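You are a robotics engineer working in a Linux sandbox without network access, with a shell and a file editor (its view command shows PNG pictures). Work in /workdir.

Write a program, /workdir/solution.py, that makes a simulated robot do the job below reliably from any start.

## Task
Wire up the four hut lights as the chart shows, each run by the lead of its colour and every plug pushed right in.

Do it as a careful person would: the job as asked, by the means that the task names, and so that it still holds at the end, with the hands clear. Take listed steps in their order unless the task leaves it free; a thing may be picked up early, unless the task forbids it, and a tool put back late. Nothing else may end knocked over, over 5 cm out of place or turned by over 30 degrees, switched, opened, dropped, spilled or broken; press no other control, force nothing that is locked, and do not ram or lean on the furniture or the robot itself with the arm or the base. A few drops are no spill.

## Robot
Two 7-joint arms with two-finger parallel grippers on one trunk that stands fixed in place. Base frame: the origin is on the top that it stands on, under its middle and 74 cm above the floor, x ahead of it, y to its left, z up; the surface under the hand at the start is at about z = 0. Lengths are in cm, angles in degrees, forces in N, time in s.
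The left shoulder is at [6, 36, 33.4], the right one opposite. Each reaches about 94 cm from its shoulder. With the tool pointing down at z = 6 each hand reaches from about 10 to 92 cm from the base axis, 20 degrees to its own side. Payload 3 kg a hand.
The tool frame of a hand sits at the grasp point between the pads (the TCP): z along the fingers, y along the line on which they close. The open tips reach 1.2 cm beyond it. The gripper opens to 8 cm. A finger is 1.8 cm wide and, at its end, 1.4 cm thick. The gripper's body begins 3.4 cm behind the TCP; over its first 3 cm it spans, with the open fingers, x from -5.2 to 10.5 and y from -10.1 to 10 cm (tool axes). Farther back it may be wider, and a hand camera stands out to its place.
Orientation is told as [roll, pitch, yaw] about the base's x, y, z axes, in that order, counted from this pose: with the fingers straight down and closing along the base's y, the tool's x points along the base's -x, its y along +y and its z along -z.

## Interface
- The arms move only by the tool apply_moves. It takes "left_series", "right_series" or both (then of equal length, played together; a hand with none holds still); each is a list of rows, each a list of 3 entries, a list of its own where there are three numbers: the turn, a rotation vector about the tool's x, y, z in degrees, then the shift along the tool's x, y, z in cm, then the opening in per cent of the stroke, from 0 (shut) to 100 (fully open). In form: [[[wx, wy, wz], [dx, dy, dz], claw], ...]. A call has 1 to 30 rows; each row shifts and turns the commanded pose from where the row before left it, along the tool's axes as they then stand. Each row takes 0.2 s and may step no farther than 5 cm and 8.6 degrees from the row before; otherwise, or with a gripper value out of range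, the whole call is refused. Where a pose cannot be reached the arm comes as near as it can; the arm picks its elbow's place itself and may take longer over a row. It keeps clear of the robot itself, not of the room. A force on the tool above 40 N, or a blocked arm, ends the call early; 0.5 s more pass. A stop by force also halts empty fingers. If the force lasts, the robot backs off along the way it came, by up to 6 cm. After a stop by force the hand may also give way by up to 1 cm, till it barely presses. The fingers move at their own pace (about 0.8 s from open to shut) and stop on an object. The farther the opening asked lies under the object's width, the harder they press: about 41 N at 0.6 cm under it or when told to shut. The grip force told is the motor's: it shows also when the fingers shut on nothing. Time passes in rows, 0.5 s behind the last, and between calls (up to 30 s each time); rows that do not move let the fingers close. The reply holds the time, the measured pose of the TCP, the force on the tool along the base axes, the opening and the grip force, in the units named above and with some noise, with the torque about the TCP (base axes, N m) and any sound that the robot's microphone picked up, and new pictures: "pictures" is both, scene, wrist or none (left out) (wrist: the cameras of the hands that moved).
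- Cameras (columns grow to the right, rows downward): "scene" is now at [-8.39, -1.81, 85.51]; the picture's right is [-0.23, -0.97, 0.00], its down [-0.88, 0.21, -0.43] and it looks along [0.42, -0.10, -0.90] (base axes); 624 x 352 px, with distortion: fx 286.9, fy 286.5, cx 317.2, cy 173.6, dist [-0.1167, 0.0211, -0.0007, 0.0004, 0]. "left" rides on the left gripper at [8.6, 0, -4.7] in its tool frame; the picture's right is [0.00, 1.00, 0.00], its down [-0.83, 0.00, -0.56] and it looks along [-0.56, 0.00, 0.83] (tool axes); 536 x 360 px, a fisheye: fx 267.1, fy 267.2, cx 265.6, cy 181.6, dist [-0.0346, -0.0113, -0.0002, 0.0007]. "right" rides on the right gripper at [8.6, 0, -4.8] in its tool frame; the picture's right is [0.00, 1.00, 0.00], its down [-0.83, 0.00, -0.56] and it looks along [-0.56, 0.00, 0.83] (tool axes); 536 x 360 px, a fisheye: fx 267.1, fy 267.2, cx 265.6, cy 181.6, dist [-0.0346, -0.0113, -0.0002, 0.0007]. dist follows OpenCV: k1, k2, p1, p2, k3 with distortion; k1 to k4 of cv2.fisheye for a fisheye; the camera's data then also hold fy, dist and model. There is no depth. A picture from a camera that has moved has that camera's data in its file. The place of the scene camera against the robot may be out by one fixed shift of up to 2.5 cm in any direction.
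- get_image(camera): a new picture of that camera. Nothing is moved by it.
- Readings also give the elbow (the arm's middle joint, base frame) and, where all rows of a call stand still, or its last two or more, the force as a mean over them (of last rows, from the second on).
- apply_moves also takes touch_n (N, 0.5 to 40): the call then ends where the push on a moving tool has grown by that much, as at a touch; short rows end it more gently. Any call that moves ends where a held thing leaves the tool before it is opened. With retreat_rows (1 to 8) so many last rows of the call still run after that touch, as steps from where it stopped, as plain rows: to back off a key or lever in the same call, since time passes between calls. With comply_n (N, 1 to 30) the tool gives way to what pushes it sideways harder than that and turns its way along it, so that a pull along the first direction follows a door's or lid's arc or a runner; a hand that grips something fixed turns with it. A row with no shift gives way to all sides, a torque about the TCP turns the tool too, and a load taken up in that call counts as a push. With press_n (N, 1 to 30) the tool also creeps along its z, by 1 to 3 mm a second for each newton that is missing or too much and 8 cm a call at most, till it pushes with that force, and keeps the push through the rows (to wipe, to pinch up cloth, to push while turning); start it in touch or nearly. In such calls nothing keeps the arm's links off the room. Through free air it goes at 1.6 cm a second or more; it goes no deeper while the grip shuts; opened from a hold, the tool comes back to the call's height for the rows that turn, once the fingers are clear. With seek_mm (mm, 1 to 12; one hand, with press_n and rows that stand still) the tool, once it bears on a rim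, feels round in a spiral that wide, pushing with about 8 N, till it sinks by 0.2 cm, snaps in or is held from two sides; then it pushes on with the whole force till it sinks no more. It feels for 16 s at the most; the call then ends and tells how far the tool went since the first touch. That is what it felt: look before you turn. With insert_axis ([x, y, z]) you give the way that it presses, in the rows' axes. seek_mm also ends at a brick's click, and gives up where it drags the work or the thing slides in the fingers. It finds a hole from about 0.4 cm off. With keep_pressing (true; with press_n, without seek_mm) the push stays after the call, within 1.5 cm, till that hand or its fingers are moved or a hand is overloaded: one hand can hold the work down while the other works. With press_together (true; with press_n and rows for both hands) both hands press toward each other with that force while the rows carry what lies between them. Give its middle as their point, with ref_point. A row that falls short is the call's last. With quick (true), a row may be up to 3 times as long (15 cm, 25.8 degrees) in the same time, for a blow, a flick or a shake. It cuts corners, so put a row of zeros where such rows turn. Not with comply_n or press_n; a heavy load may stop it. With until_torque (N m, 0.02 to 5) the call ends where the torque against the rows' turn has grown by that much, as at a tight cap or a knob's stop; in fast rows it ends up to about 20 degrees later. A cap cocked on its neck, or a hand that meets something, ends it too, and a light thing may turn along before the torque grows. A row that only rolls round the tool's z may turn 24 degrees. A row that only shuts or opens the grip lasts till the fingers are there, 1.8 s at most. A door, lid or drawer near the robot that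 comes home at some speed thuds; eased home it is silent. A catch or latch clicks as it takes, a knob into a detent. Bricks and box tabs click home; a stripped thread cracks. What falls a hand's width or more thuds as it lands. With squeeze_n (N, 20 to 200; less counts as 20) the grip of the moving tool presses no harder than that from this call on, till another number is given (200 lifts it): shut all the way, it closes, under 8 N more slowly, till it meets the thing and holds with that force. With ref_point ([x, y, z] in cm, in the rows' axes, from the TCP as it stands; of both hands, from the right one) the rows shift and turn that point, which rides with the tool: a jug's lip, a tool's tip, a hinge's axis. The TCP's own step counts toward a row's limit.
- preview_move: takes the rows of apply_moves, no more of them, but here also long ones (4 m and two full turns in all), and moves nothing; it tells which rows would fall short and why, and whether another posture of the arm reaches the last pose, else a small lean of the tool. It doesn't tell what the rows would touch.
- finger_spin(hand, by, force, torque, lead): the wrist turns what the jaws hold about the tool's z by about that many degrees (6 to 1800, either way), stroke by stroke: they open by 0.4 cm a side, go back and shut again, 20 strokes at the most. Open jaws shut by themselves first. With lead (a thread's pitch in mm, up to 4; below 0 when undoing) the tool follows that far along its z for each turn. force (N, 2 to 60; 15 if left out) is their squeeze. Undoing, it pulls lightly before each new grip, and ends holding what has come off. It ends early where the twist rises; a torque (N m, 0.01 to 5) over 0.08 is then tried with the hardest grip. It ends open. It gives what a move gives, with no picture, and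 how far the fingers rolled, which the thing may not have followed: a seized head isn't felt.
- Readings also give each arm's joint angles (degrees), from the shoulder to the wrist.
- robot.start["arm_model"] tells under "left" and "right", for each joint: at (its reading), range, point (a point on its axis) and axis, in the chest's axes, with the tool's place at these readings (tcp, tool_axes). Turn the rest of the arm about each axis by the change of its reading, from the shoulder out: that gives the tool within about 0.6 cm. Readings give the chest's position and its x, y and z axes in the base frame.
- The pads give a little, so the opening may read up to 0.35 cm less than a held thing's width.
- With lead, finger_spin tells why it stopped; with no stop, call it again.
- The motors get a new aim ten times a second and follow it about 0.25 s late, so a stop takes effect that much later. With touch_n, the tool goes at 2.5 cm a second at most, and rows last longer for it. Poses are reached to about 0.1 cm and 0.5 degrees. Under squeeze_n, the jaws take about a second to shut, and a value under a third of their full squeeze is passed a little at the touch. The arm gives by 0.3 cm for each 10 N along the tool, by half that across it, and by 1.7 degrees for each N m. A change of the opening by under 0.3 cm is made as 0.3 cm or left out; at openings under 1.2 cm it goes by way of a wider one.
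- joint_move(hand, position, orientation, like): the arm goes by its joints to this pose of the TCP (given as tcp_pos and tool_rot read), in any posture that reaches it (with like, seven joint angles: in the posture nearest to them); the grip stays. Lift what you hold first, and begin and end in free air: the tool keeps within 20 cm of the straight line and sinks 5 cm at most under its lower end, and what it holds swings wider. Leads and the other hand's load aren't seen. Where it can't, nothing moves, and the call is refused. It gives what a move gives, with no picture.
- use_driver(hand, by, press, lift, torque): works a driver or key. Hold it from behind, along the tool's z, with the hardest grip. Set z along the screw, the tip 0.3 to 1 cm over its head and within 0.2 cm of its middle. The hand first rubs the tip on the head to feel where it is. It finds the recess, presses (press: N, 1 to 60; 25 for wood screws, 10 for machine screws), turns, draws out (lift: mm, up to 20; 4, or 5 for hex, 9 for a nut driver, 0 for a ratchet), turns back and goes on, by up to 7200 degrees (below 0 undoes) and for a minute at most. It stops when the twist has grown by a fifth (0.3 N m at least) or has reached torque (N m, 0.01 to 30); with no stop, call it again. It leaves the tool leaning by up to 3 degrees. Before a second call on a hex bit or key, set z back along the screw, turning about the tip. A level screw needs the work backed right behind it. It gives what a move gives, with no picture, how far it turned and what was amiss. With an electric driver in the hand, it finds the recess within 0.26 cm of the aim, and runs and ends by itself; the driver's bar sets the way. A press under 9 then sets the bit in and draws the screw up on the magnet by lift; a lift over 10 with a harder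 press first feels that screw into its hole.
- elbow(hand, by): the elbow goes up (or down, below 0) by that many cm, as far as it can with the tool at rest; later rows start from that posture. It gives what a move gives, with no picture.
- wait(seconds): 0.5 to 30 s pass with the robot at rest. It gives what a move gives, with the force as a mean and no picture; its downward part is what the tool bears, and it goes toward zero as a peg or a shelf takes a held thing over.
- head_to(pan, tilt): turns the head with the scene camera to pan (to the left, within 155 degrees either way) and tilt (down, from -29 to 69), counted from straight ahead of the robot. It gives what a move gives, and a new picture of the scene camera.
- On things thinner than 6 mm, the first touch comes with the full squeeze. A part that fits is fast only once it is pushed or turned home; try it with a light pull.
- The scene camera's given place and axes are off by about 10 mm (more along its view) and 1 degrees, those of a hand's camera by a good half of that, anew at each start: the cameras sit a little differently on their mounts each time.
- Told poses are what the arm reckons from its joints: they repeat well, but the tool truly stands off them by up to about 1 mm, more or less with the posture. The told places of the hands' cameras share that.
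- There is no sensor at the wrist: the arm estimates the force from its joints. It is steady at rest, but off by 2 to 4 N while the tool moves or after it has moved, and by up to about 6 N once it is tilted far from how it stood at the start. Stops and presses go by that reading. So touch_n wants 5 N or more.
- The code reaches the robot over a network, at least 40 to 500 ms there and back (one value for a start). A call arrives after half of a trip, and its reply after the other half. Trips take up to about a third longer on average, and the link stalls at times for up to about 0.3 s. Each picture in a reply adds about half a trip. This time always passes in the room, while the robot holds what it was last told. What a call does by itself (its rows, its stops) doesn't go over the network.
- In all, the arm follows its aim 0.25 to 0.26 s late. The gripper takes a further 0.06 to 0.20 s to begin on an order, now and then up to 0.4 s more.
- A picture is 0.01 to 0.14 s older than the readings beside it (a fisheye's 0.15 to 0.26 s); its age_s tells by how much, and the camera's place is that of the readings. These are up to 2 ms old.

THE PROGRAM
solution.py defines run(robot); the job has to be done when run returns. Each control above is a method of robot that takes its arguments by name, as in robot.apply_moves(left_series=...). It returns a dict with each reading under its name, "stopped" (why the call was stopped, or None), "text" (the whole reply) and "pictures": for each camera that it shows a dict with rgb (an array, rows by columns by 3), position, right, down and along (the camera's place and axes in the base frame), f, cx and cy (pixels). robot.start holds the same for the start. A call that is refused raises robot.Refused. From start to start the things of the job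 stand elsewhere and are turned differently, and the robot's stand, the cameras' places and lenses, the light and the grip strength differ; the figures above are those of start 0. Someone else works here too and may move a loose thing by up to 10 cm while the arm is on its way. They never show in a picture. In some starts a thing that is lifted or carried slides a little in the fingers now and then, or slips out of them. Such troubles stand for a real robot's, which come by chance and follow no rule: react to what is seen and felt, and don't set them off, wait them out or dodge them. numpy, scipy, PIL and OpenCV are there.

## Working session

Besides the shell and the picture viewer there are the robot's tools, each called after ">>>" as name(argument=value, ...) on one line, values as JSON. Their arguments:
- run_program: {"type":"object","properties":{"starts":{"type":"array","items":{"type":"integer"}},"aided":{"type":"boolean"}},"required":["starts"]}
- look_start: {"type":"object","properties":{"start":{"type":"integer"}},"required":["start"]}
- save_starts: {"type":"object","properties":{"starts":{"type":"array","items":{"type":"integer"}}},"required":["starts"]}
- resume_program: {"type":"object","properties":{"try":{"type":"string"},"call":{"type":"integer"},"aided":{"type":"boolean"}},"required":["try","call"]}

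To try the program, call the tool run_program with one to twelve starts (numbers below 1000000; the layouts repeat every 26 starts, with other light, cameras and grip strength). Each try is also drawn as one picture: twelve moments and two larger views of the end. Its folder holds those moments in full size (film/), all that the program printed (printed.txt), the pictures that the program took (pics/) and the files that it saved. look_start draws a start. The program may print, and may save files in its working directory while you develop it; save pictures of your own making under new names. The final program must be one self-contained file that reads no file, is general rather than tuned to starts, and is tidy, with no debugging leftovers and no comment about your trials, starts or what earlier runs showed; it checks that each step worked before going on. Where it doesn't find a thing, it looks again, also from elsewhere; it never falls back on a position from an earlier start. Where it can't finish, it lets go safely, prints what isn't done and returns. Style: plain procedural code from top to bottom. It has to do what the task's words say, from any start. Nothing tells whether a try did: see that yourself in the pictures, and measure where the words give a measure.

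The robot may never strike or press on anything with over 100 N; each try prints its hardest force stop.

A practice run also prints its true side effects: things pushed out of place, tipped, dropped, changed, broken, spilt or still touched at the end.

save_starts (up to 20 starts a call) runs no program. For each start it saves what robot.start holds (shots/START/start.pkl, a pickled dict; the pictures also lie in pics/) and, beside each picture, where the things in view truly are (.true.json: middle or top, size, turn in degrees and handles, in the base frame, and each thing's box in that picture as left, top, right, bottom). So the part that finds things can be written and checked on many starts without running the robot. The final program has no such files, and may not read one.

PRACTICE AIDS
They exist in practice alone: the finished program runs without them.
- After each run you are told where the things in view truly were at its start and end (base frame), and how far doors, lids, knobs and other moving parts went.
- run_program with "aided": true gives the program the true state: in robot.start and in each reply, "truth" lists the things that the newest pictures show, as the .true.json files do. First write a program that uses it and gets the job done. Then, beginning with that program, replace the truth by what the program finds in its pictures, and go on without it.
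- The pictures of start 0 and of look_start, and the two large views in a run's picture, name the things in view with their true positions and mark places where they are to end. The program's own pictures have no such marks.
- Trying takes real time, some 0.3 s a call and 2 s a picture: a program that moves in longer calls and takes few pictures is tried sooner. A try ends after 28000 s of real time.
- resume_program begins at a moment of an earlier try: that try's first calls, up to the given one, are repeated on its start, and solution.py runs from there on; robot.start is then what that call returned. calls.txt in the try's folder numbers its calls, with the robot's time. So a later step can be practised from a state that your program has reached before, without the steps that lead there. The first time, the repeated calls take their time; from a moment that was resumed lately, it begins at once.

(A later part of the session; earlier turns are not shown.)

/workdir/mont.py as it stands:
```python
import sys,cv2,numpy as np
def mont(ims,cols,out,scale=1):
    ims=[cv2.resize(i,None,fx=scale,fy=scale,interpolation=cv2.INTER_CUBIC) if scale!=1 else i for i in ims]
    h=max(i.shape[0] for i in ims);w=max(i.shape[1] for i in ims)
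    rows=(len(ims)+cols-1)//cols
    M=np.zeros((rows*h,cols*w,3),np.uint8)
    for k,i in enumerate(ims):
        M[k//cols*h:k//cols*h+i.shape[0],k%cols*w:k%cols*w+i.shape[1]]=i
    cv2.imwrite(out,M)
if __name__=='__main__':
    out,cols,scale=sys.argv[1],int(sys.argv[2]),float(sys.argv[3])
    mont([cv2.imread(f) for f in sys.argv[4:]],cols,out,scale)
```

```bash
cd /workdir; cat src/p4_row.py src/p5_leads.py
```

```text
# ---------------------------------------------------------------- the row of boxes

def on_row(behind, along, z=0.0):
    """A point given from the foot of the dimmer's front: behind that front, along the row to the left, and up."""
    origin, yaw = world["row"]
    return origin + behind * heading(yaw) + along * heading(yaw + 90) + z * UP


def row_coordinates(points):
    origin, yaw = world["row"]
    return (points - origin) @ heading(yaw), (points - origin) @ heading(yaw + 90)


def at_socket(name, before=0.0):
    return on_row(-before, SOCKETS[name], SOCKET_HEIGHT)


def set_row(origin, yaw, doubt):
    """Place the row, and with it the chart behind it, the shelf above that and the walls."""
    def box(front, back, along, width, low, high):
        size = np.array([back - front, width, high - low]) + 2 * doubt
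        return block(on_row((front + back) / 2, along, (low + high) / 2), yaw, size)

    world["row"] = origin, yaw
    huts = [along for name, along in SOCKETS.items() if name.endswith("hut")]
    world["boxes"] = np.array([box(0, 6.5, 0, 20, -4, 5.4), box(0, 6.5, SOCKETS["cells"], 6.4, -4, 4)]
                              + [box(0, 6.5, along, 6.4, -4, 4) for along in huts]
                              + [box(0.3, 6.3, along, 7.2, 4, 11.4) for along in huts])
    room = [box(8.5, 99, 0, 400, -50, 13), box(12, 99, 0, 400, -50, 27), box(6, 99, 0, 400, 60, 200),
            box(32, 99, 0, 400, -50, 200), box(-200, 99, SIDE_WALL - 50, 100, -50, 200)]
    world["blocks"] = np.vstack([world["boxes"], room])


def spot_row(view):
    """Place the row roughly, by the huts' roofs in a picture of the scene camera; tells whether all four showed."""
    xs, ys = np.arange(15, 70, 0.4), np.arange(-75, 55, 0.4)
    top = sample(view, level_grid(xs, ys, 9.0)).astype(np.float32)
    white = np.median(top[top.any(-1)], axis=0)
    hue, strength, bright = cv2.split(cv2.cvtColor(top / white, cv2.COLOR_RGB2HSV))
    roofs = []
    for wanted in HUES.values():
        roof = (abs(wrap(hue - wanted)) < 25) & (strength > 0.4) & (bright > 0.1)
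        share = cv2.GaussianBlur(np.float32(roof), (0, 0), 6)
        i, j = np.unravel_index(share.argmax(), share.shape)
        roofs.append((xs[i], ys[j], 0.0))
    origin, yaw, misses = lay_row([SOCKETS[f"{colour} hut"] for colour in HUES], np.array(roofs))
    if misses.max() < 2.5:
        set_row(origin - 3.3 * heading(yaw), yaw, 2.0)
    return misses.max() < 2.5


def lay_row(alongs, places, weights=None):
    """Origin and yaw of the row that has these points at these distances along it, and how far each is off."""
    alongs = np.array(alongs)
    yaw = yaw_of(np.polyfit(alongs, places, 1, w=weights)[0]) - 90
    origins = (places - alongs[:, None] * heading(yaw + 90)) * [1, 1, 0]
    origin = np.average(origins, axis=0, weights=weights)
    return origin, yaw, np.linalg.norm(origins - origin, axis=1)


def socket_strength(view, places):
    """How much the picture at each place differs from a small upright ring around it."""
    tones = np.log(view["rgb"].astype(np.float32) + 12)

    def around(radius, count):
        return np.array([sample(view, places + radius * np.array([0, np.cos(a), np.sin(a)]), tones, (np.nan,) * 3)
                         for a in np.arange(count) * 2 * np.pi / count])

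    steps = around(0.65, 8) - around(0.15, 4).mean(0)
    return np.nan_to_num(np.sort((steps * unit(steps.mean(0) + 1e-6)).sum(-1), axis=0)[1])


def find_sockets(views):
    """Place the row exactly, by its sockets in several views; tells whether they showed."""
    step, (origin, yaw), alongs = 0.06, world["row"], np.array(list(SOCKETS.values()))
    xs, ys = origin[0] + np.arange(-6, 6, step), origin[1] + np.arange(-37, 41, step)
    grid = level_grid(xs, ys, SOCKET_HEIGHT)
    weights = np.array([(np.maximum((grid - v["place"])[..., 0], 1) / ((grid - v["place"]) ** 2).sum(-1)) ** 4
                        for v in views])
    strength = (np.array([socket_strength(view, grid) for view in views]) * weights).sum(0) / weights.sum(0)
    strength = cv2.GaussianBlur(np.float32(strength), (0, 0), 1.5)
    wide = np.sqrt(ndimage.maximum_filter(np.maximum(strength, 0), 5))
    best = 0, None
    for turn in np.arange(-4, 4, 0.2):
        cells = np.int32((origin + alongs[:, None] * heading(yaw + turn + 90) - grid[0, 0])[:, :2] / step)
        shifts = np.mgrid[-75:76:2, -90:91:2].reshape(2, -1).T
        tries = np.clip(cells + shifts[:, None], 6, np.array(wide.shape) - 7)
        score = wide[tries[..., 0], tries[..., 1]].sum(1)
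        best = max(best, (score.max(), tries[score.argmax()]), key=lambda pair: pair[0])
    places, peaks = [], []
    for i, j in best[1]:
        patch = strength[i - 6:i + 7, j - 6:j + 7]
        crest = np.maximum(patch - 0.6 * patch.max(), 0) + 1e-9
        places.append(np.average(grid[i - 6:i + 7, j - 6:j + 7].reshape(-1, 3), axis=0, weights=crest.ravel()))
        peaks.append(np.clip(patch.max(), 0.01, 0.5))
    origin, yaw, misses = lay_row(alongs, np.array(places), np.array(peaks))
    dbg("row", origin.round(2), round(yaw, 2), np.round(peaks, 2), misses.round(2))
    found = ((np.array(peaks) > 0.15) & (misses < 0.3)).sum() >= 6
    if found:
        set_row(origin, yaw, 0.0)
    return found


# ---------------------------------------------------------------- seeing the leads

BARE, UNSEEN, CELL = 0, 255, 0.125
MARK = {colour: number + 1 for number, colour in enumerate([*HUES, "black"])}
FAN = np.array([heading(angle)[:2] for angle in range(0, 360, 6)])


def hidden_pixels(view):
    """Where the picture shows the boxes, the robot's own parts or the rim of the lens."""
    hidden = np.zeros(view["rgb"].shape[:2], np.uint8)
    hidden[cv2.dilate(np.uint8(cv2.blur(view["rgb"], (5, 5)).max(-1) < 8), np.ones((15, 15))) > 0] = 1
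    lattice = np.mgrid[-1:1:2j, -1:1:5j, -1:1:2j].reshape(3, -1).T
    for box in world["boxes"]:
        corners = box[:3] + (lattice * (box[4:] + 0.25)) @ Rotation.from_euler("z", -box[3], degrees=True).as_matrix()
        corners[:, 2] = np.maximum(corners[:, 2], 0)
        if ((corners - view["place"]) @ view["axes"][2]).min() > 0:
            cv2.fillConvexPoly(hidden, cv2.convexHull(np.int32(to_pixels(view, corners))), 1)
    position, axes, gap = view["tool"]
    fingers = hand_balls(gap)[len(HAND_BALLS):]
    parts = np.vstack([np.c_[position + fingers[:, :3] @ axes.T, fingers[:, 3] + 0.45], POSTS + [0, 0, 0, 0.5]])
    for part in parts[(parts[:, :3] - view["place"]) @ view["axes"][2] > parts[:, 3]]:
        sight = unit(part[:3] - view["place"])
        across = unit(np.cross(sight, view["axes"][0] + view["axes"][1]))
        rim = part[:3] + part[3] * FAN @ [across, np.cross(sight, across)]
        cv2.fillConvexPoly(hidden, np.int32(to_pixels(view, rim)), 1)
    return hidden > 0


def mark_colours(view):
    """The view with a mark for each pixel: bare table, the colour of a lead, or unseen."""
    def blur(image, spread):
        return cv2.GaussianBlur(np.float32(image), (0, 0), spread)

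    hidden, rgb = hidden_pixels(view), blur(view["rgb"], 0.5)
    rays = to_rays(view, np.stack(np.meshgrid(np.arange(rgb.shape[1]), np.arange(rgb.shape[0])), -1))
    behind, along = row_coordinates(view["place"] + rays * view["place"][2] / np.maximum(-rays[..., 2:], 0.02))
    hidden |= (behind > 7) | (along < SIDE_WALL + 1)
    pixels_per_cm = view["f"] / max(view["place"][2], 13)
    span = 2 * int(1.3 * pixels_per_cm) + 1
    filled = np.where(hidden[..., None], np.median(view["rgb"][~hidden], axis=0), view["rgb"])
    table = np.float32(cv2.medianBlur(np.uint8(filled), 2 * span + 1)) + 1
    for _ in range(2):
        loss = 1 - rgb / table
        bare = ~hidden & (cv2.dilate(np.uint8((loss.max(-1) > 0.4) | (np.ptp(loss, axis=-1) > 0.14)), np.ones((5, 5))) == 0)
        weight = blur(bare, 0.7 * pixels_per_cm)[..., None] + 0.02
        table = (blur(rgb * bare[..., None], 0.7 * pixels_per_cm) + 0.02 * table) / weight
    loss = (1 - rgb / table) * ~hidden[..., None]
    deepest = cv2.dilate(blur(loss.max(-1), 0.5), np.ones((7, 7)))
    tint = blur(loss, 1.3)
    hue = cv2.cvtColor(1 - tint, cv2.COLOR_RGB2HSV)[..., 0]
    marks = np.argmin([abs(wrap(hue - wanted)) for wanted in HUES.values()], axis=0) + 1
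    light = rgb.mean(-1) * ~hidden
    around = cv2.morphologyEx(light, cv2.MORPH_CLOSE, cv2.getStructuringElement(cv2.MORPH_ELLIPSE, (span, span)))
    grey = np.ptp(tint, axis=-1) < 0.21 * tint.max(-1)
    marks[grey] = np.where((deepest > 0.45) & (light < 0.7 * around), MARK["black"], BARE)[grey]
    marks[loss.max(-1) < np.clip(0.6 * deepest, 0.24, 0.48)] = BARE
    return dict(view, marks=np.uint8(np.where(hidden, UNSEEN, marks)))


def barrel_outline(view, middle, axis):
    """Pixels all round the outline of a plug's barrel."""
    side = unit(np.cross(axis, UP))
    ring = middle + PLUG_RADIUS * FAN[::2] @ [side, np.cross(side, axis)]
    centre = to_pixels(view, middle)
    rims = to_pixels(view, np.vstack([ring + BARREL_HALF * axis, ring - BARREL_HALF * axis])) - centre
    return centre + FAN * ((rims @ FAN.T).max(0) / np.maximum(FAN @ FAN.T, 1e-3)).min(1)[:, None]


def fit_plug(views, colour, middle, yaw, freedom):
    """Shift and turn a plug till its outline fits the views: its middle, its yaw and the share of outline that fits."""
    fields = []
    for view in views:
        own, scale = view["marks"] == MARK[colour], np.linalg.norm(middle - view["place"]) / view["f"]
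        outside = cv2.distanceTransform(np.uint8(~own & (view["marks"] != UNSEEN)), cv2.DIST_L2, 5)
        inside = cv2.distanceTransform(np.uint8(own), cv2.DIST_L2, 5)
        fields.append(cv2.GaussianBlur(outside - inside, (0, 0), 0.8) * scale)

    def outlines(change):
        change = change * freedom
        return [barrel_outline(view, middle + change[:3], heading(yaw + change[3]))[:, ::-1].T for view in views]

    def misses(change):
        gaps = [ndimage.map_coordinates(field, outline, order=1, mode="nearest")
                for field, outline in zip(fields, outlines(change))]
        return np.r_[np.concatenate(gaps), 0.08 * change]

    change = np.zeros(4)
    for scale in (0.3, 0.1):
        change = least_squares(lambda x: misses(x - 1), change + 1, loss="cauchy", f_scale=scale, diff_step=0.02,
                               max_nfev=25).x - 1
    seen = ndimage.map_coordinates(views[-1]["marks"], outlines(change)[-1], order=0, cval=UNSEEN) != UNSEEN
    fitting = (abs(misses(change)[-4 - len(FAN):-4]) < 0.2) & seen
    change = change * freedom
    return middle + change[:3], wrap(yaw + change[3]), fitting.sum() / max(seen.sum(), len(FAN) / 3)


def marks_in(view, points):
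    return ndimage.map_coordinates(view["marks"], to_pixels(view, points)[:, ::-1].T, order=0, cval=UNSEEN)


def on_map(table, values, points, outside):
    cells = np.atleast_2d(points - table["grid"][0, 0])[:, :2].T / CELL
    return ndimage.map_coordinates(values, cells, order=0, cval=outside).reshape(points.shape[:-1])


def marks_on(table, points):
    return on_map(table, table["marks"], points, UNSEEN)


def foreign(marks, colour):
    return (marks != BARE) & (marks != UNSEEN) & (marks != MARK[colour])


def patch(middle, yaw, along, across):
    """Points that fill a level rectangle, given by its ranges along yaw and across it."""
    steps = [np.linspace(low, high, int((high - low) / 0.15) + 1) for low, high in (along, across)]
    return middle + (steps[0][:, None, None] * heading(yaw) + steps[1][:, None] * heading(yaw + 90)).reshape(-1, 3)


def best_view(views, middle):
    """The view that shows a place from nearest, with least of it hidden."""
    around = patch(middle, 0, (-2, 2), (-2, 2))
    return min(views, key=lambda v: np.linalg.norm(v["place"] - middle) + 40 * (marks_in(v, around) == UNSEEN).mean())


def without_seated(view):
    """The view with the plugs that sit in sockets blanked out."""
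    marks = view["marks"].copy()
    for name in world["seated"]:
        for before in (BARREL_HALF, BARREL_HALF + 0.8):
            outline = np.int32(barrel_outline(view, at_socket(name, before), heading(world["row"][1])))
            cv2.fillPoly(marks, [outline], UNSEEN)
            cv2.polylines(marks, [outline], True, UNSEEN, 3)
    return dict(view, marks=marks)


def map_table(views):
    """The table from above, each place as the nearest view shows it, and the loose plugs on it."""
    views = [without_seated(view) for view in views]
    origin = world["row"][0]
    grid = level_grid(np.arange(3, origin[0] + 8, CELL), origin[1] + np.arange(SIDE_WALL, 68, CELL), 0.3)
    marks, nearest = np.full(grid.shape[:2], UNSEEN, np.uint8), np.full(grid.shape[:2], 52.0)
    for view in views:
        pixels = to_pixels(view, grid).astype(np.float32)
        shown = cv2.remap(view["marks"], pixels[..., 0], pixels[..., 1], cv2.INTER_NEAREST, borderValue=UNSEEN)
        distance = np.linalg.norm(grid - view["place"], axis=-1)
        better = (shown != UNSEEN) & (distance < nearest)
        marks[better], nearest[better] = shown[better], distance[better]
    crowding = {colour: cv2.GaussianBlur(np.float32(foreign(marks, colour)), (0, 0), 1.5 / CELL) for colour in MARK}
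    table = {"grid": grid, "marks": marks, "crowding": crowding, "views": views}
    table["plugs"] = [plug for colour in MARK for plug in find_plugs(table, colour)]
    return table


def plug_near(view, colour, middle):
    """The plug that best fits a blob in a view: its boot and cord tell which way its pin points."""
    def share(yaw, along, across):
        return (marks_in(view, patch(middle, yaw, along, across)) == MARK[colour]).mean()

    yaw = max(range(0, 180, 10), key=lambda yaw: share(yaw, (-2.1, 2.1), (-0.45, 0.45)))
    middle, yaw, fit = fit_plug([view], colour, middle, yaw, [1, 1, 0, 30])
    tails = [share(yaw + turn, (-3.4, -1.9), (-0.6, 0.6)) for turn in (0, 180)]
    barrel = marks_in(view, patch(middle, yaw, (-1.1, 1.1), (-0.5, 0.5)))
    return {"colour": colour, "middle": middle, "yaw": wrap(yaw + 180 * np.argmax(tails)), "view": view,
            "fit": fit * (barrel != BARE).mean() * (barrel != UNSEEN).mean(), "tail": min(np.ptp(tails), 0.25),
            "covered": foreign(barrel, colour).mean()}


def find_plugs(table, colour):
    """The loose plugs of one lead: blobs much thicker than a cord."""
    thick = cv2.GaussianBlur(np.float32(table["marks"] == MARK[colour]), (0, 0), 0.4 / CELL)
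    found, plugs = [], []
    while thick.max() > 0.65 and len(found) < 8:
        cell = np.unravel_index(thick.argmax(), thick.shape)
        blob = np.linalg.norm(table["grid"] - table["grid"][cell], axis=-1) < 1.8
        middle = table["grid"][blob & (thick > 0.6)].mean(0) * [1, 1, 0] + PLUG_RADIUS * UP
        thick[blob] = 0
        found.append(plug_near(best_view(table["views"], middle), colour, middle))
    for plug in sorted(found, key=lambda plug: -plug["fit"] - plug["tail"]):
        if plug["fit"] > 0.5 and all(box_distance(plug["middle"], plug_block(other)[None]) > 0.5 for other in plugs):
            plugs.append(plug)
    return plugs[:2 - len(seated_ends(colour))]


def plug_block(plug):
    return block(plug["middle"] - 0.2 * heading(plug["yaw"]), plug["yaw"], [4.0, 1.3, 1.4])


def seated_ends(colour):
    return [name for name in WIRING[colour] if name in world["seated"]]


def trace_cord(table, colour, ends):
    """Points on a lead's cord, the cord's direction at each, and the length of cord from each end to each point."""
    pixels = table["grid"][table["marks"] == MARK[colour]] * [1, 1, 0]
    points, yaws = [end * [1, 1, 0] for end in ends], [0.0] * len(ends)
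    for i in np.unique(np.round(pixels / 1.2), axis=0, return_index=True)[1]:
        near = pixels[np.linalg.norm(pixels - pixels[i], axis=1) < 1.0]
        if len(near) > 20:
            spread, axes = np.linalg.eigh(np.cov(near[:, :2].T))
            if spread[1] > 6 * spread[0]:
                points.append(near.mean(0))
                yaws.append(yaw_of(axes[:, 1]))
    points = np.array(points)
    hops = np.linalg.norm(points[:, None] - points, axis=-1) + 1e-3
    lengths = dijkstra(hops + 0.1 * np.maximum(hops - 2.5, 0) ** 2, indices=range(len(ends)))
    return points[len(ends):], np.array(yaws[len(ends):]), lengths[:, len(ends):]
```

```bash
cd /workdir; cat src/p6_choose.py
```

```text
# ---------------------------------------------------------------- choosing what to do

# Grips, each as the hand's turn off the lead's direction and the opening that this takes.
PLUG_GRIPS = (0, 2.4), (20, 3.3), (-20, 3.3), (40, 4.6), (-40, 4.6)
TOWING_GRIPS = PLUG_GRIPS + ((60, 5.0), (-60, 5.0), (90, 5.8))
CORD_GRIPS = (0, 1.6), (30, 2.6), (-30, 2.6), (50, 3.8), (-50, 3.8)
GRIP_GAP, HOVER, PUSH = 2.4, 5.0, 29

# For each tilt of the hand that puts a plug in, how far behind the barrel's middle the TCP lies.
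GRIP_BEHIND = {12: 0.45, 30: 0.72}


def free_sockets(colour):
    return [name for name in WIRING[colour] if name not in world["seated"]]


def cord_anchor(name):
    """Where the cord leaves a plug that sits in this socket."""
    return at_socket(name, BARREL_HALF - BOOT_END)


def tried(*tags, near=None):
    """How often a step with these tags has fallen short of seating a plug; only near these points, if any are given."""
    return sum((near is None or np.linalg.norm((near - place)[..., :2], axis=-1) < 2.5) * 1
               for done, place in world["tried"] if set(tags) <= done)


def unease(table, colour, points):
    """How awkward a plug would be to pick up at these points: by the row or the robot, far out, or among other leads."""
    behind, along = row_coordinates(points)
    apart = np.linalg.norm(points[..., None, :2] - [SHOULDER["left"][:2], SHOULDER["right"][:2], (0, 0)], axis=-1)
    return (np.maximum(behind + 10.5, 0) / 2 * (along < 43) + np.maximum([24, 24, 19] - apart, 0).sum(-1) / 5
            + np.maximum(-22 - along, 0) / 15 + np.maximum(along - 54, 0) / 6
            + 5 * on_map(table, table["crowding"][colour], points, 0) + 0.7 * tried(colour, near=points))


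def obstacles(table, but=None):
    """The plugs, seated and loose, as boxes."""
    seated = [block(at_socket(name, 2.3) - 1.3 * UP, world["row"][1], [4.6, 1.3, 4.0]) for name in world["seated"]]
    return seated + [plug_block(plug) for plug in table["plugs"] if plug is not but]


def tcp_height(tips, tilt):
    return tips + 1.2 * np.cos(np.radians(tilt)) + 0.9 * abs(np.sin(np.radians(tilt)))


def grip_poses(grip):
    """The tool's poses above a grip and at it; None where the hand has no room."""
    axes = tool_axes(grip["yaw"], grip["tilt"])
    position = grip["point"] + axes[:, 2] * (tcp_height(grip["tips"], grip["tilt"]) - grip["point"][2]) / axes[2, 2]
    poses = [(position - HOVER * axes[:, 2], axes), (position, axes)]
    return poses if all(hand_room(*pose, grip["gap"], grip["things"]) > 0.3 for pose in poses[::-1]) else None


def socket_poses(name, axes, held):
    """Tool poses above and before a socket, right before it and in it, for a plug whose middle is at held."""
    home, back = at_socket(name, BARREL_HALF) - axes @ held, -heading(world["row"][1])
    return [(home + 2.6 * back + 2.5 * UP, axes), (home + 1.5 * back, axes), (home, axes)]


def in_hand(tilt, along=0.0):
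    """A point on a held plug's axis, in the tool's frame."""
    return tool_axes(0, tilt).T @ [GRIP_BEHIND[tilt] + along, 0, -0.9]


def socket_postures(hand, name, tilt):
    """Postures from which a plug held at this tilt goes into a socket, and their costs."""
    if (hand, name, tilt) not in world["socket postures"]:
        goals, costs = [np.zeros((0, 7))], [np.zeros(0)]
        for roll in (0, -8, 8, -16, 16, -24):
            poses = socket_poses(name, tool_axes(world["row"][1], tilt, roll), in_hand(tilt))
            if hand_room(*poses[-1], GRIP_GAP) > -0.2:
                postures, cost = good_postures(hand, poses, GRIP_GAP)
                goals.append(postures)
                costs.append(cost + abs(roll) / 40)
        world["socket postures"][hand, name, tilt] = np.vstack(goals), np.concatenate(costs)
    return world["socket postures"][hand, name, tilt]


def leash_of(colour, held_end, used=0.0):
    """Where the lead is fast, how much cord is free from there, and where that cord ends in the tool's frame."""
    for name in seated_ends(colour):
        return cord_anchor(name), CORD_LENGTH - 2.5 - used, held_end
    return np.zeros(3), 1000.0, held_end


def plugging_cost(table, plug, name):
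    """What putting this plug into this socket does to the lead's other end, or to the plugs that its loop will cover."""
    colour, alongs = plug["colour"], [SOCKETS[end] for end in WIRING[plug["colour"]]]
    others = [other for other in table["plugs"] if other is not plug]
    if seated_ends(colour):
        return 0.25 * sum(min(alongs) - 3 < row_coordinates(other["middle"])[1] < max(alongs) + 3 for other in others)
    twisted = (SOCKETS[name] > np.mean(alongs)) != (plug["yaw"] > world["row"][1])
    for mate in (other for other in others if other["colour"] == colour):
        cord = (mate["middle"] - cord_anchor(name)) * [1, 1, 0]
        slack = CORD_LENGTH - np.linalg.norm(cord)
        moved = mate["middle"] + unit(cord) * min(slack, 0.4 * slack)
        worse = unease(table, colour, moved) - unease(table, colour, mate["middle"])
        return 4.0 * twisted + max(slack, 0) / 20 + max(-slack, 0) / 50 + 0.6 * worse
    return 4.0 * twisted + 0.5


def plugging_ideas(table, plug):
    """Ways to pick a plug up as it lies and put it in; the tips stay above any other cord that lies beside it."""
    colour, things = plug["colour"], obstacles(table, plug)
    costs = {name: plugging_cost(table, plug, name) for name in free_sockets(colour)}
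    for (turn, gap), tilt in itertools.product(PLUG_GRIPS, GRIP_BEHIND):
        yaw, reach = plug["yaw"] + turn, gap / 2 + 1.7
        beside = foreign(marks_on(table, patch(plug["middle"], yaw, (-1.8, 1.0), (-reach, reach))), colour).sum() > 3
        tips = 0.33 if beside else 0.12
        back = GRIP_BEHIND[tilt] - (tcp_height(tips, tilt) - PLUG_RADIUS) * np.tan(np.radians(tilt))
        grip = {"plug": plug, "part": "plug", "point": plug["middle"] - back * heading(plug["yaw"]), "back": back,
                "yaw": yaw, "tilt": tilt, "gap": gap, "tips": tips, "things": things, "widths": (1.0, 1.4),
                "leash": leash_of(colour, in_hand(tilt, BOOT_END))}
        for name, hand in itertools.product(costs, HANDS):
            cost = (costs[name] + abs(turn) / 80 + 0.3 * beside + 0.1 * (tilt > 12) + 12 * plug["covered"]
                    + 0.4 * tried(name, hand, tilt) + tried(colour, "plug", near=plug["middle"]))
            yield {"cost": cost, "grip": grip, "hand": hand, "socket": name}


def landings(table, plugs, point, trails):
    """The best few places to draw a point of a lead to, with their costs; trails are the lengths from it to the plugs."""
    colour = plugs[0]["colour"]
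    spots = on_row(*(-np.mgrid[10:23:2, -54:28:3].reshape(2, -1, 1)), point[2])
    anchor, length, _ = leash_of(colour, None, trails[0])
    way = np.linalg.norm(spots - point, axis=1)
    costs = way / 80 + 99 * ((way < 6) | (np.linalg.norm(spots - anchor, axis=1) > length - 2))
    others = np.array([other["middle"] for other in table["plugs"] if other["colour"] != colour]).reshape(-1, 3)
    costs += 0.3 * unease(table, colour, spots)
    for plug, trail in zip(plugs, trails):
        middles = np.tile(plug["middle"], (len(spots), 1))
        for share in np.linspace(0, 1, 20):
            pull = (point + share * (spots - point) - middles) * [1, 1, 0] + 1e-6
            middles += unit(pull) * np.maximum(np.linalg.norm(pull, axis=1, keepdims=True) - trail, 0)
        pushed = np.linalg.norm(point - plug["middle"]) - np.linalg.norm(spots - middles, axis=1)
        freed = np.minimum(np.linalg.norm(middles - plug["middle"], axis=1) / 6, 1)
        costs += (unease(table, colour, middles) - unease(table, colour, plug["middle"]) + np.maximum(pushed, 0) / 8
                  - freed * min(12 * plug["covered"] + 2 * (not plug["fit"]), 3))
        apart = np.linalg.norm(np.linspace(spots, middles, 25)[:, :, None] - others, axis=-1).min(0)
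        costs += np.maximum(1 - apart / (4 if trail else 8), 0).sum(1)
    best = []
    for i in np.argsort(costs):
        if len(best) < 4 and costs[i] < 9 and all(np.linalg.norm(spots[i] - spot) > 7 for _, spot in best):
            best.append((costs[i], spots[i]))
    return best


def towing_holds(table, plugs):
    """The places on a lead to draw it by: part, plug, point, the lead's direction there, lengths to the plugs, cost."""
    for plug in (plug for plug in plugs if plug["fit"]):
        trails = [(np.linalg.norm(other["middle"] - plug["middle"]) + CORD_LENGTH + 4) / 2 * (other is not plug)
                  for other in plugs]
        yield "plug", plug, plug["middle"], plug["yaw"], trails, 12 * plug["covered"]
    points, yaws, lengths = trace_cord(table, plugs[0]["colour"], [plug["middle"] for plug in plugs])
    for point, yaw, trails in zip(points, yaws, lengths.T):
        if 4.5 < trails.min() < 36:
            yield "cord", plugs[trails.argmin()], point, yaw, np.minimum(trails, CORD_LENGTH), 0.9


def towing_ideas(table, plugs):
    """Ways to draw a lead, by a plug or by its cord, to where its plugs are easier to pick up."""
    colour = plugs[0]["colour"]
    for part, plug, point, along, trails, risk in towing_holds(table, plugs):
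        spots, things = landings(table, plugs, point, trails), obstacles(table, plug if part == "plug" else None)
        risk += 1.2 + 0.3 * tried(colour, "tow") + tried(colour, part, "tow", near=point)
        for turn, gap in TOWING_GRIPS if part == "plug" else CORD_GRIPS:
            under = marks_on(table, patch(point, along + turn, (-1.0, 1.0), (-gap / 2 - 1.6, gap / 2 + 1.6)))
            beside = foreign(under, colour).sum() > 2
            if part == "cord" and (beside or (under == MARK[colour]).mean() > 0.2):
                continue
            for yaw, tilt in itertools.product((along + turn, along + turn + 180), (8, 30, -12)):
                grip = {"plug": plug, "part": part, "point": point, "back": 0.0, "yaw": yaw, "tilt": tilt, "gap": gap,
                        "tips": 0.33 if part == "plug" else -0.05, "things": things,
                        "widths": (0.9, 4.8) if part == "plug" else (0.05, 0.6),
                        "leash": leash_of(colour, np.zeros(3), trails[0])}
                for (cost, spot), hand in itertools.product(spots, HANDS):
                    cost += risk + abs(turn) / 100 + abs(tilt - 8) / 150 + 0.2 * beside
                    yield {"cost": cost, "grip": grip, "hand": hand, "socket": None, "spot": spot}


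def drop_of(idea):
    """Where a tow lets go, and the postures for it: the hand turns with the cord as far as the arm can."""
    grip = idea["grip"]
    ends = [cord_anchor(name) - 14 * heading(world["row"][1]) for name in seated_ends(grip["plug"]["colour"])]
    swing = sum(wrap(yaw_of(idea["spot"] - end) - grip["plug"]["yaw"]) for end in ends if grip["part"] == "plug")
    aslant = wrap(2 * (grip["plug"]["yaw"] - grip["yaw"])) / 2 * (grip["gap"] < 5.5 and grip["part"] == "plug")
    for share in (1, 0.5, 0):
        poses = grip_poses(dict(grip, point=idea["spot"], yaw=grip["yaw"] + share * (swing + aslant), tips=grip["tips"] + 0.35))
        goals = poses and good_postures(idea["hand"], poses, grip["gap"])
        if goals and len(goals[1]):
            return poses, goals
    return None, ((), ())


def with_postures(idea):
    """The idea with the arm's postures at both ends and what they cost; None if the arm can't take them."""
    grip, hand = idea["grip"], idea["hand"]
    if "poses" not in grip:
        grip["poses"] = grip_poses(grip)
    if not grip["poses"] or (idea["socket"] and not len(socket_postures(hand, idea["socket"], grip["tilt"])[1])):
        return None
    if hand not in grip:
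        grip[hand] = good_postures(hand, grip["poses"], grip["gap"])
    if not len(grip[hand][1]):
        return None
    drop, goals = (None, socket_postures(hand, idea["socket"], grip["tilt"])) if idea["socket"] else drop_of(idea)
    if not len(goals[1]):
        return None
    costs = grip[hand][1] + (np.linalg.norm(grip[hand][0][:, None] - goals[0], axis=-1) / 400 + goals[1]).min(1)
    return dict(idea, drop=drop, goals=goals, starts=(grip[hand][0], costs),
                cost=idea["cost"] + costs.min() + 0.25 * (hand != world["hands"][0]))


def with_route(way):
    """The way with one posture to start from, if the arm can get there and carry the lead on from there; else None."""
    hand, grip, (postures, costs) = way["hand"], way["grip"], way["starts"]
    other, limit = PARK[OTHER[hand]], costs.min() + 0.7
    for _ in range(2):
        start = postures[costs.argmin()]
        if (costs.min() < limit and plan_travel(hand, start, *way["goals"], 1.4, other, grip["leash"], effort=2)
                and plan_travel(hand, joints(hand), start[None], np.zeros(1), grip["gap"], other, effort=4)):
            return dict(way, start=start)
        costs = costs + 9 * (abs(postures - start).max(1) < 40)
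    return None


def unseen_plug(table, colour):
    """A stand-in for a plug that no view shows: the far end of what shows of its cord."""
    known = [plug["middle"] for plug in table["plugs"] if plug["colour"] == colour]
    known += [cord_anchor(name) for name in seated_ends(colour)] + [on_row(-15, 0)]
    points, _, (lengths,) = trace_cord(table, colour, known[:1])
    if not (lengths < 60).any():
        return []
    end = points[np.where(lengths < 60, lengths, 0).argmax()]
    return [{"colour": colour, "middle": end + PLUG_RADIUS * UP, "yaw": 0.0, "fit": 0, "covered": 0}]


def choose_step(table):
    """The cheapest next step. Ideas are worked out best first, and only as far as it takes to tell."""
    ideas = []
    for colour in filter(free_sockets, WIRING):
        plugs = [plug for plug in table["plugs"] if plug["colour"] == colour]
        for plug in plugs:
            ideas += plugging_ideas(table, plug)
        if len(plugs) < len(free_sockets(colour)):
            plugs += unseen_plug(table, colour)
        if plugs:
            ideas += towing_ideas(table, plugs)
    queue, routes = sorted((idea["cost"] + 0.8, number, idea) for number, idea in enumerate(ideas)), 0
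    while queue and routes < 12:
        _, number, idea = heapq.heappop(queue)
        if "starts" not in idea:
            way = with_postures(idea)
            if way:
                heapq.heappush(queue, (way["cost"], number, way))
        elif len(idea["grip"][idea["hand"]][1]):
            way, routes = with_route(idea), routes + 1
            if way:
                return way
            dbg("no route for", idea["grip"]["plug"]["colour"], idea["hand"], idea["socket"], idea["grip"]["point"], round(idea["grip"]["yaw"]), idea["grip"]["tilt"])
            idea["grip"][idea["hand"]] = (), ()
    return None
```

```bash
cd /workdir; cat src/p7_act.py src/dbg.py; cat mk.sh lg.sh tm.sh
```

```text
# ---------------------------------------------------------------- doing it

def holds(hand, grip):
    return grip["widths"][0] < finger_gap(hand) < grip["widths"][1]


def look_again(robot, hand, grip):
    """From above a grip, check that the lead still lies there; gives how far off it the two views show the plug."""
    plug, view = grip["plug"], mark_colours(take_view(robot, hand))
    dump("hover", (view, {k: v for k, v in plug.items() if k != "view"}))
    marks = marks_in(view, patch(grip["point"], grip["yaw"], (-0.6, 0.6), (-0.5, 0.5)))
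    doubted = tried(plug["colour"], near=grip["point"])
    if (marks == MARK[plug["colour"]]).mean() < 0.1 and (marks == BARE).mean() > 0.5 and not doubted:
        raise Setback("it no longer lies there")
    if grip["part"] == "plug":
        middle, yaw, fit = fit_plug([plug["view"], view], plug["colour"], plug["middle"], plug["yaw"], [1, 1, 0.5, 30])
        dbg("hover fit", (middle - plug["middle"]).round(2), round(wrap(yaw - plug["yaw"])), round(fit, 2))
        if fit > 0.6 and np.linalg.norm(middle - plug["middle"]) < 0.8:
            return middle - plug["middle"]
        if not doubted:
            raise Setback("it does not lie as it did")
    return np.zeros(3)


def pick_up(robot, way):
    """Grip the lead and lift it; gives the plug's middle and its axis in the tool's frame."""
    hand, grip = way["hand"], way["grip"]
    call_up(robot, hand)
    set_fingers(robot, hand, grip["gap"])
    travel(robot, hand, way["start"][None], np.zeros(1))
    off = look_again(robot, hand, grip)
    off[2] = max(off[2] - 0.15, 0) * (off[2] > 0.3)
    (above, axes), (position, _) = grip["poses"]
    glide(robot, hand, position + off - 0.7 * axes[:, 2], axes, touch_n=8)
    short = glide(robot, hand, position + off, axes, step=0.14, touch_n=6)
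    if short > 0.45:
        raise Setback(f"the fingers met something on their way down {short:.2f}")
    set_fingers(robot, hand, 0)
    position, now = tool_pose(hand)
    dbg("shut", finger_gap(hand), "short %.2f" % short, position, reading(hand, "contact_force"))
    if not holds(hand, grip):
        raise Setback("the fingers did not get it")
    if glide(robot, hand, above, axes, touch_n=12) > 1.5 or not holds(hand, grip):
        raise Setback("it did not come up")
    middle = grip["point"] + off + grip["back"] * heading(grip["yaw"])
    return now.T @ (middle - position) * [1, 0, 1], unit(now.T @ heading(grip["yaw"]) * [1, 0, 1])


def put_down(robot, hand, poses, gap):
    """From the upper of two poses, lower the lead to the other, let go and rise again."""
    glide(robot, hand, *poses[1], touch_n=8)
    set_fingers(robot, hand, gap)
    glide(robot, hand, *poses[0])


def wiggle(robot, hand, axis):
    """Press a plug that sticks half way in, leading it round in a small spiral; tells whether it snapped home."""
    side, laps = np.array([0.0, 1.0, 0.0]), np.linspace(0, 2.5, 21)[:, None]
    spiral = laps / 10 * (np.cos(2 * np.pi * laps) * side + np.sin(2 * np.pi * laps) * np.cross(axis, side))
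    shifts = np.diff(np.vstack([spiral, np.zeros(3)]), axis=0)
    reply = play(robot, hand, [(np.zeros(3), shift) for shift in shifts], press_n=PUSH, insert_axis=axis.tolist())
    return "heard: snap" in reply["text"]


def push_home(robot, hand, name, held, axis):
    """Put the held plug into a socket, feeling for the hole; tells whether it snapped in."""
    inward, axes = heading(world["row"][1]), tool_pose(hand)[1]
    axes = Rotation.align_vectors([inward], [axes @ axis])[0].as_matrix() @ axes
    above, before, home = (position for position, _ in socket_poses(name, axes, held))
    for spiral in (6, 10, 10):
        if glide(robot, hand, before, axes, step=1.2, touch_n=10) > 0.6:
            break
        reply = play(robot, hand, [STILL] * 3, press_n=PUSH, seek_mm=spiral, insert_axis=axis.tolist())
        dbg("seek", name, (tool_pose(hand)[0] - home).round(2), finger_gap(hand), reading(hand, "contact_force"), [l[-22:] for l in reply["text"].split("\n") if "heard" in l or "went" in l])
        snapped = "heard: snap" in reply["text"]
        if not snapped and "it sank" in (reply["stopped"] or ""):
            snapped = wiggle(robot, hand, axis)
            dbg("wiggle", snapped, (tool_pose(hand)[0] - home).round(2), finger_gap(hand), reading(hand, "contact_force"))
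        if snapped:
            set_fingers(robot, hand, GRIP_GAP)
            glide(robot, hand, above, axes)
            return True
        glide(robot, hand, tool_pose(hand)[0] - 1.3 * inward, axes)
    glide(robot, hand, above, axes)
    return False


def do_step(robot, way):
    hand, grip = way["hand"], way["grip"]
    held, axis = pick_up(robot, way)
    travel(robot, hand, *way["goals"], grip["leash"])
    if not holds(hand, grip):
        raise Setback("it slipped out on the way")
    if not way["socket"]:
        put_down(robot, hand, way["drop"], grip["gap"])
    elif push_home(robot, hand, way["socket"], held, axis):
        world["seated"].add(way["socket"])
    else:
        raise Setback("it did not go in")


def let_go(robot, way):
    """After a setback: put back what the hand holds, and leave it open and above the table."""
    hand, grip = way["hand"], way["grip"]
    if world["opening"][hand] == 0 and holds(hand, grip) and tool_pose(hand)[0][2] > 3.5:
        try:
            travel(robot, hand, way["start"][None], np.zeros(1), grip["leash"])
            above, (position, axes) = grip["poses"]
            put_down(robot, hand, [above, (position + 0.35 * UP, axes)], grip["gap"])
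        except Setback:
            glide(robot, hand, tool_pose(hand)[0] * [1, 1, 0] + 2.2 * UP, touch_n=7)
    set_fingers(robot, hand, grip["gap"])
    position, axes = tool_pose(hand)
    if position[2] < 5.5:
        glide(robot, hand, position - (5.8 - position[2]) / -axes[2, 2] * axes[:, 2])


def look_down(robot, places):
    """Views from above these places, the nearest first, by the working hand as far as it gets there."""
    views = []
    while places:
        here = tool_pose(world["hands"][0])[0]
        place = places.pop(int(np.argmin([np.linalg.norm(place - here) for place in places])))
        for hand in world["hands"]:
            try:
                call_up(robot, hand)
                views.append(mark_colours(look_at(robot, hand, place, 0, 6, 27, leeway=2)))
                break
            except Setback as why:
                dbg("look", hand, why)
    return views


def shows_seated(views, colour, name):
    """The share of a seated plug's place that the views show in its colour."""
    marks = np.concatenate([marks_in(view, patch(at_socket(name), world["row"][1], (-2.4, -1.0), (-0.5, 0.5)))
                            for view in views if np.linalg.norm(view["place"] - at_socket(name)) < 45] + [[UNSEEN]])
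    return ((marks == MARK[colour]).sum() + 1) / (np.isin(marks, (BARE, MARK[colour])).sum() + 1)


def survey(robot, turn):
    """Map the table, and notice any plug that has come out again. The places to look from differ from turn to turn."""
    shift = (0, 3, -3)[turn % 3]
    views = look_down(robot, [on_row(-9.7 - shift / 3, along + shift) for along in (31, 3, -25)])
    shares = {}
    for colour in WIRING:
        for name in seated_ends(colour):
            shares[name] = round(shows_seated(views, colour, name), 2)
            if shares[name] < 0.4:
                dbg("came out", name)
                world["seated"].remove(name)
    if shares and min(shares.values()) < .85: dbg("shares", shares)
    world["raw"] = views
    return map_table(views)


def get_ready(robot):
    """Find the row, take both hands out from over the chart, and learn how their cameras sit."""
    found = spot_row(camera_view(robot.start["pictures"]["scene"]))
    for pan, tilt in ((0, 60), (-25, 55), (20, 55), (0, 45)):
        found = found or spot_row(camera_view(note(robot.head_to(pan=pan, tilt=tilt))["pictures"]["scene"]))
    if not found:
        raise Setback("the huts do not show")
    for hand in HANDS:
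        set_fingers(robot, hand, GRIP_GAP)
        glide(robot, hand, np.maximum(tool_pose(hand)[0], [-99, -99, 32]), step=4)
        glide(robot, hand, np.minimum(tool_pose(hand)[0], [on_row(2, 0)[0], 99, 99]), step=4)
    views = {hand: [] for hand in HANDS}
    for hand, side in (("right", -1), ("left", 1)):
        call_up(robot, hand)
        for behind, along, yaw, slant, distance in ((-11, 24, 0, 0, 26), (0, 24, 0, 40, 24), (0, 14, 30, 50, 22), (0, 4, 0, 50, 22),
                                                   (0, 0, -35, 40, 22), (2, 0, -70, 10, 22), (2, 0, 60, 10, 22)):
            try:
                views[hand].append(look_at(robot, hand, on_row(behind, side * along, 4), side * yaw, slant, distance))
            except Setback as why:
                dbg("look", hand, why)
        world["mount"][hand] = mount_error(views[hand])
        if world["mount"][hand] is None:
            raise Setback(f"the {hand} camera could not be calibrated")
    if not find_sockets([camera_view(view, world["mount"][hand]) for hand in HANDS for view in views[hand][1:5]]):
        raise Setback("the sockets do not show")


def run(robot):
    world.update({"reading": robot.start, "opening": {hand: 100.0 for hand in HANDS}, "hands": HANDS, "seated": set(),
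                  "mount": {hand: np.zeros(6) for hand in HANDS}, "tried": [], "socket postures": {},
                  "refused": {hand: np.full((1, 7), 999.0) for hand in HANDS}})
    get_ready(robot)
    idle = 0
    for turn in range(45):
        table = survey(robot, turn)
        t0 = time.process_time()
        way = choose_step(table)
        save_turn(turn, table, way)
        if len(world["seated"]) == len(SOCKETS) or idle > 2:
            break
        idle = 0 if way else idle + 1
        if way:
            grip = way["grip"]
            say_way(turn, way, time.process_time() - t0)
            try:
                do_step(robot, way)
            except Setback as why:
                dbg("SETBACK", why)
                let_go(robot, way)
            if way["socket"] not in world["seated"]:
                tags = {grip["plug"]["colour"], grip["part"], grip["tilt"], way["hand"], way["socket"] or "tow"}
                world["tried"].append((tags, grip["point"]))
    for hand in world["hands"]:
        park(robot, hand)
    print("seated", len(world["seated"]), "missing", set(SOCKETS) - world["seated"], "turns", turn, "tried", len(world["tried"]))


# ---- debugging helpers
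import pickle, time, os
np.set_printoptions(precision=2, suppress=True, linewidth=200)
NSNAP=[0]
def dbg(*a): print('%.0f'%world['reading']['t'],*a,file=open('log.txt','a') if os.path.exists('../../runs') or 1 and os.getcwd()!='/workdir' else None)
def dump(name,x):
    pickle.dump(x,open(f'd{NSNAP[0]:03d}_{name}.pkl','wb')); NSNAP[0]+=1
def snap(robot,cam,name=''):
    r=robot.get_image(camera=cam)
    return r
def st(h,tag=''):
    r=world['reading']
    print(tag,'t',r['t'],h,r[h+'_tcp_pos'],r[h+'_tool_rot'],'F',r[h+'_contact_force'],'gap',r[h+'_finger_gap'],[l[:110] for l in r['text'].split('\n') if not l.startswith(('t:','left_','right_','chest','head','left joints','right joints'))])
def slim(v): return {k:x for k,x in v.items()}
def say_way(turn,way,cpu):
    G=way["grip"];P=G["plug"]
    dbg("TURN",turn,P["colour"],P["middle"][:2].round(1),round(P["yaw"]),way["hand"],way["socket"] or "tow %s %s to %s"%(G["part"],G["point"][:2].round(1),way["spot"][:2].round(1)),"turn",round(wrap(G["yaw"]-P["yaw"])),"tilt",G["tilt"],"tips",G["tips"],"cost %.2f cpu %.1f"%(way["cost"],cpu))
def save_turn(turn,table,way):
    pickle.dump({'views':world['raw'],'world':{k:v for k,v in world.items() if k not in('reading','socket postures','raw')},'reading':{k:v for k,v in world['reading'].items() if k!='pictures'}},open(f'turn{turn:02d}.pkl','wb'))
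    cv2.imwrite(f'turn{turn:02d}.png',draw_turn(turn,table,way))
def draw_turn(turn,table,way):
    PAL=np.zeros((256,3),np.uint8);PAL[:]=(90,60,90);PAL[0]=(235,235,235);PAL[1]=(0,0,230);PAL[2]=(0,190,240);PAL[3]=(0,170,0);PAL[4]=(230,80,0);PAL[5]=(0,0,0)
    im=PAL[table['marks']][::-1,::-1].copy(); g=table['grid'][-1,-1]
    def px(p): return (int((g[1]-p[1])/CELL),int((g[0]-p[0])/CELL))
    for p in table['plugs']: cv2.arrowedLine(im,px(p['middle']),px(p['middle']+4*heading(p['yaw'])),(255,0,255),1,tipLength=.2)
    if way:
        G=way['grip']
        cv2.line(im,px(G['point']+3*heading(G['yaw']+90)),px(G['point']-3*heading(G['yaw']+90)),(255,255,0),2)
        cv2.line(im,px(G['point']),px(at_socket(way['socket']) if way['socket'] else way['spot']),(160,160,0),1)
    im=im[40:-40,60:].copy()
    cv2.putText(im,str(turn),(4,22),0,.8,(0,255,255),2)
    return im
cat src/p[0-9]*.py src/dbg.py ${1:-ex.py} > solution.py
f=$1/log.txt; [ -f $f ] || f=$1/printed.txt
grep -v "stop .* \(the force on the tool changed\|it sank and bears\)" $f | sed 's/array(//g; s/np.float64//g; s/  */ /g' | grep -E "${2:-TURN|SETBACK|came|passed its|stopped}" | cut -c1-${3:-150}
d=$1; a=$2; b=$3; f=""; for i in $(seq $a $b); do p=$d/turn$(printf %02d $i).png; [ -f $p ] && f="$f $p"; done; python mont.py v/a.png ${4:-3} ${5:-0.8} $f
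```

```bash
cd /workdir; ls; ls runs; cat lay.py; cat ld.py; cat pm.py; cat raw.py
```

```text
ba.py
cam.py
dry.py
e0_left.npy
e0_right.npy
ex.py
ex_ins.py
fake.py
feas.py
feas2.py
feas3.py
huts.py
ik.py
kin.py
lay.py
lay2.py
ld.py
lg.sh
lib0.py
mk.sh
mont.py
pics
pm.py
pt.py
pt2.py
raw.py
runs
shots
show.py
solution.py
src
src_013
src_old
start0
t1.py
t2.py
t3.py
t4.py
t5.py
t6.py
t7.py
t8.py
t9.py
tm.sh
v
vis.py
003_start0
004_start0
005_start0
006_start0
007_start0
008_start0
009_start0
010_start0
011_start0
012_start0
012_start15
012_start9
013_start0
013_start6
014_start0
015_start0
015_start11
015_start2
015_start6
import json,glob,numpy as np,cv2
from cam import *
from mont import mont
def truth(s):
    T={}
    for f in glob.glob(f'shots/{s}/pics/*.true.json'):
        for t in json.load(open(f))['things']:
            T[(t['name'],tuple(t['centre']))]=t
    return list(T.values())
if __name__=='__main__':
    ims=[]
    for s in range(26):
        c=load(f'shots/{s}/pics/000_scene.png')
        k=5
        X,Y=np.meshgrid(np.arange(55,0,-1/k),np.arange(40,-66,-1/k),indexing='ij')
        uv=project(c,np.stack([X,Y,0*X+.3],-1)).astype(np.float32)
        im=cv2.remap(c['rgb'],uv[...,0],uv[...,1],cv2.INTER_CUBIC)[:,:,::-1].copy()
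        col={'black':(0,0,0),'red':(0,0,255),'green':(0,200,0),'blue':(255,0,0),'yellow':(0,255,255)}
        for t in truth(s):
            if 'plug' in t['name']:
                p=(int((40-t['centre'][1])*k),int((55-t['centre'][0])*k))
                cv2.circle(im,p,9,col[t['name'].split()[0]],2)
        cv2.putText(im,str(s),(4,20),0,.7,(255,0,255),2)
        ims.append(im)
    mont(ims[:15],3,'v/a.png'); mont(ims[15:],3,'v/b.png')
import sys,glob,os
exec(open('/workdir/solution.py').read())
def load_turn(d,t,remark=False):
    D=pickle.load(open(f'{d}/turn{t:02d}.pkl','rb'))
    world.clear();world.update({"tried":[],"refused":{h:np.full((1,7),999.) for h in HANDS}});world.update(D['world']);world['reading']=D['reading'];world['socket postures']={}
    set_row(*world['row'],0)
    return D,map_table([mark_colours(v) for v in D['views']] if remark else D['views'])
if __name__=='__main__':
    from mont import mont
    ims=[]
    for t in map(int,sys.argv[2:]):
        D,T=load_turn(sys.argv[1],t);t0=time.process_time();w=choose_step(T)
        if w: say_way(t,w,time.process_time()-t0)
        ims.append(draw_turn(t,T,w))
    mont(ims,2,'v/a.png',0.9)
import sys
exec(open('/workdir/solution.py').read())
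world.update({"refused":{h:np.full((1,7),999.) for h in HANDS},"socket postures":{},"seated":set(),"failures":[],"reading":{"t":0}})
set_row(np.array([39.5,-13.55,0]),0,0)
print('lowest',[(t,round(-lowest(tool_axes(0,t),hand_balls(2.4)[len(HAND_BALLS):]),2),round(1.2*np.cos(np.radians(t))+.9*abs(np.sin(np.radians(t))),2)) for t in (0,12,20,30)])
if sys.argv[1]=='s':
  for name in SOCKETS:
    print(name,[(h[0],t,round(socket_postures(h,name,t)[1].min(),1)) for h in HANDS for t in (12,20,25,30) if len(socket_postures(h,name,t)[1])])
  sys.exit()
for pyaw in map(int,sys.argv[1:]):
  ys=np.arange(-10,60,8) if pyaw>0 else np.arange(-55,20,8)
  print('yaw',pyaw,'   '.join('%12d'%y for y in ys))
  for x in (33,31,29,26,22,19,16,13):
    row=[]
    for y in ys:
        out=''
        for h in HANDS:
            best=(9,'')
            for off,gap in ((0,2.4),(20,3.3),(-20,3.3),(40,4.6),(-40,4.6)):
                for tilt in (12,30):
                    if abs(off)/100>=best[0]: continue
                    g=grip_at(np.array([x,y,.7]),pyaw+off,tilt,gap,.15,[])
                    if g:
                        p,c=good_postures(h,g['poses'],gap)
                        if len(p): best=min(best,(c.min()+abs(off)/100,'%d'%(off*np.sign(pyaw)/20)))
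            out+='%s%.1f/%-2s '%(h[0],*best) if best[0]<9 else '   -    '
        row.append(out[:-1])
    print('%5d '%x,'|'.join(row))
import sys,pickle,cv2,numpy as np,glob
from mont import mont
d=sys.argv[1];ims=[]
for a in sys.argv[2:]:
    if a[0]=='h':
        v,p=pickle.load(open(sorted(glob.glob(d+'/d*hover.pkl'))[int(a[1:])],'rb'));V=[v]
    else:
        t,_,k=a.partition(':');V=pickle.load(open(d+'/turn%02d.pkl'%int(t),'rb'))['views']
        V=sorted(V,key=lambda v:-v['place'][1])
        if k: V=[V[int(k)]]
    for v in V:
        i=v['rgb'][::-1,::-1,::-1].copy();cv2.putText(i,a,(4,18),0,.6,(255,0,255),2);ims.append(i)
mont(ims,3,'v/b.png',1.1)
```

View /workdir/start0/pics/000_scene.png

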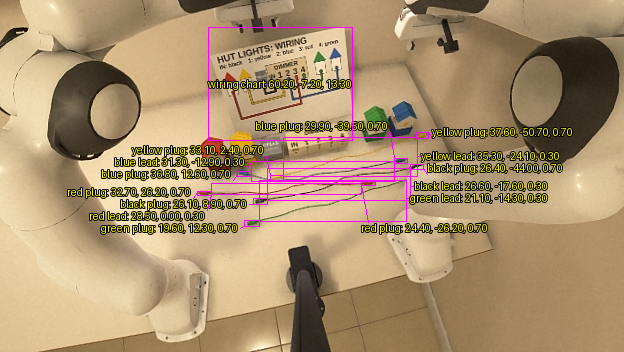

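```bash
cd /workdir; python lay.py; cat lay2.py; ls shots | head -40 | tr '\n' ' '
```

```text
from lay import *
ims=[]
for s in range(26):
    c=load(f'shots/{s}/pics/000_scene.png')
    k=2.2
    X,Y=np.meshgrid(np.arange(90,-15,-1/k),np.arange(125,-65,-1/k),indexing='ij')
    uv=project(c,np.stack([X,Y,0*X],-1)).astype(np.float32)
    im=cv2.remap(c['rgb'],uv[...,0],uv[...,1],cv2.INTER_CUBIC)[:,:,::-1].copy()
    for y in (30,60,90):
        for x in (20,40,60): cv2.circle(im,(int((125-y)*k),int((90-x)*k)),2,(255,0,255),-1)
    cv2.putText(im,str(s),(4,20),0,.7,(255,0,255),2)
    ims.append(im)
mont(ims,4,'v/a.png')
0 1 10 11 12 13 14 15 16 17 18 19 2 20 21 22 23 24 25 3 4 5 6 7 8 9 
```

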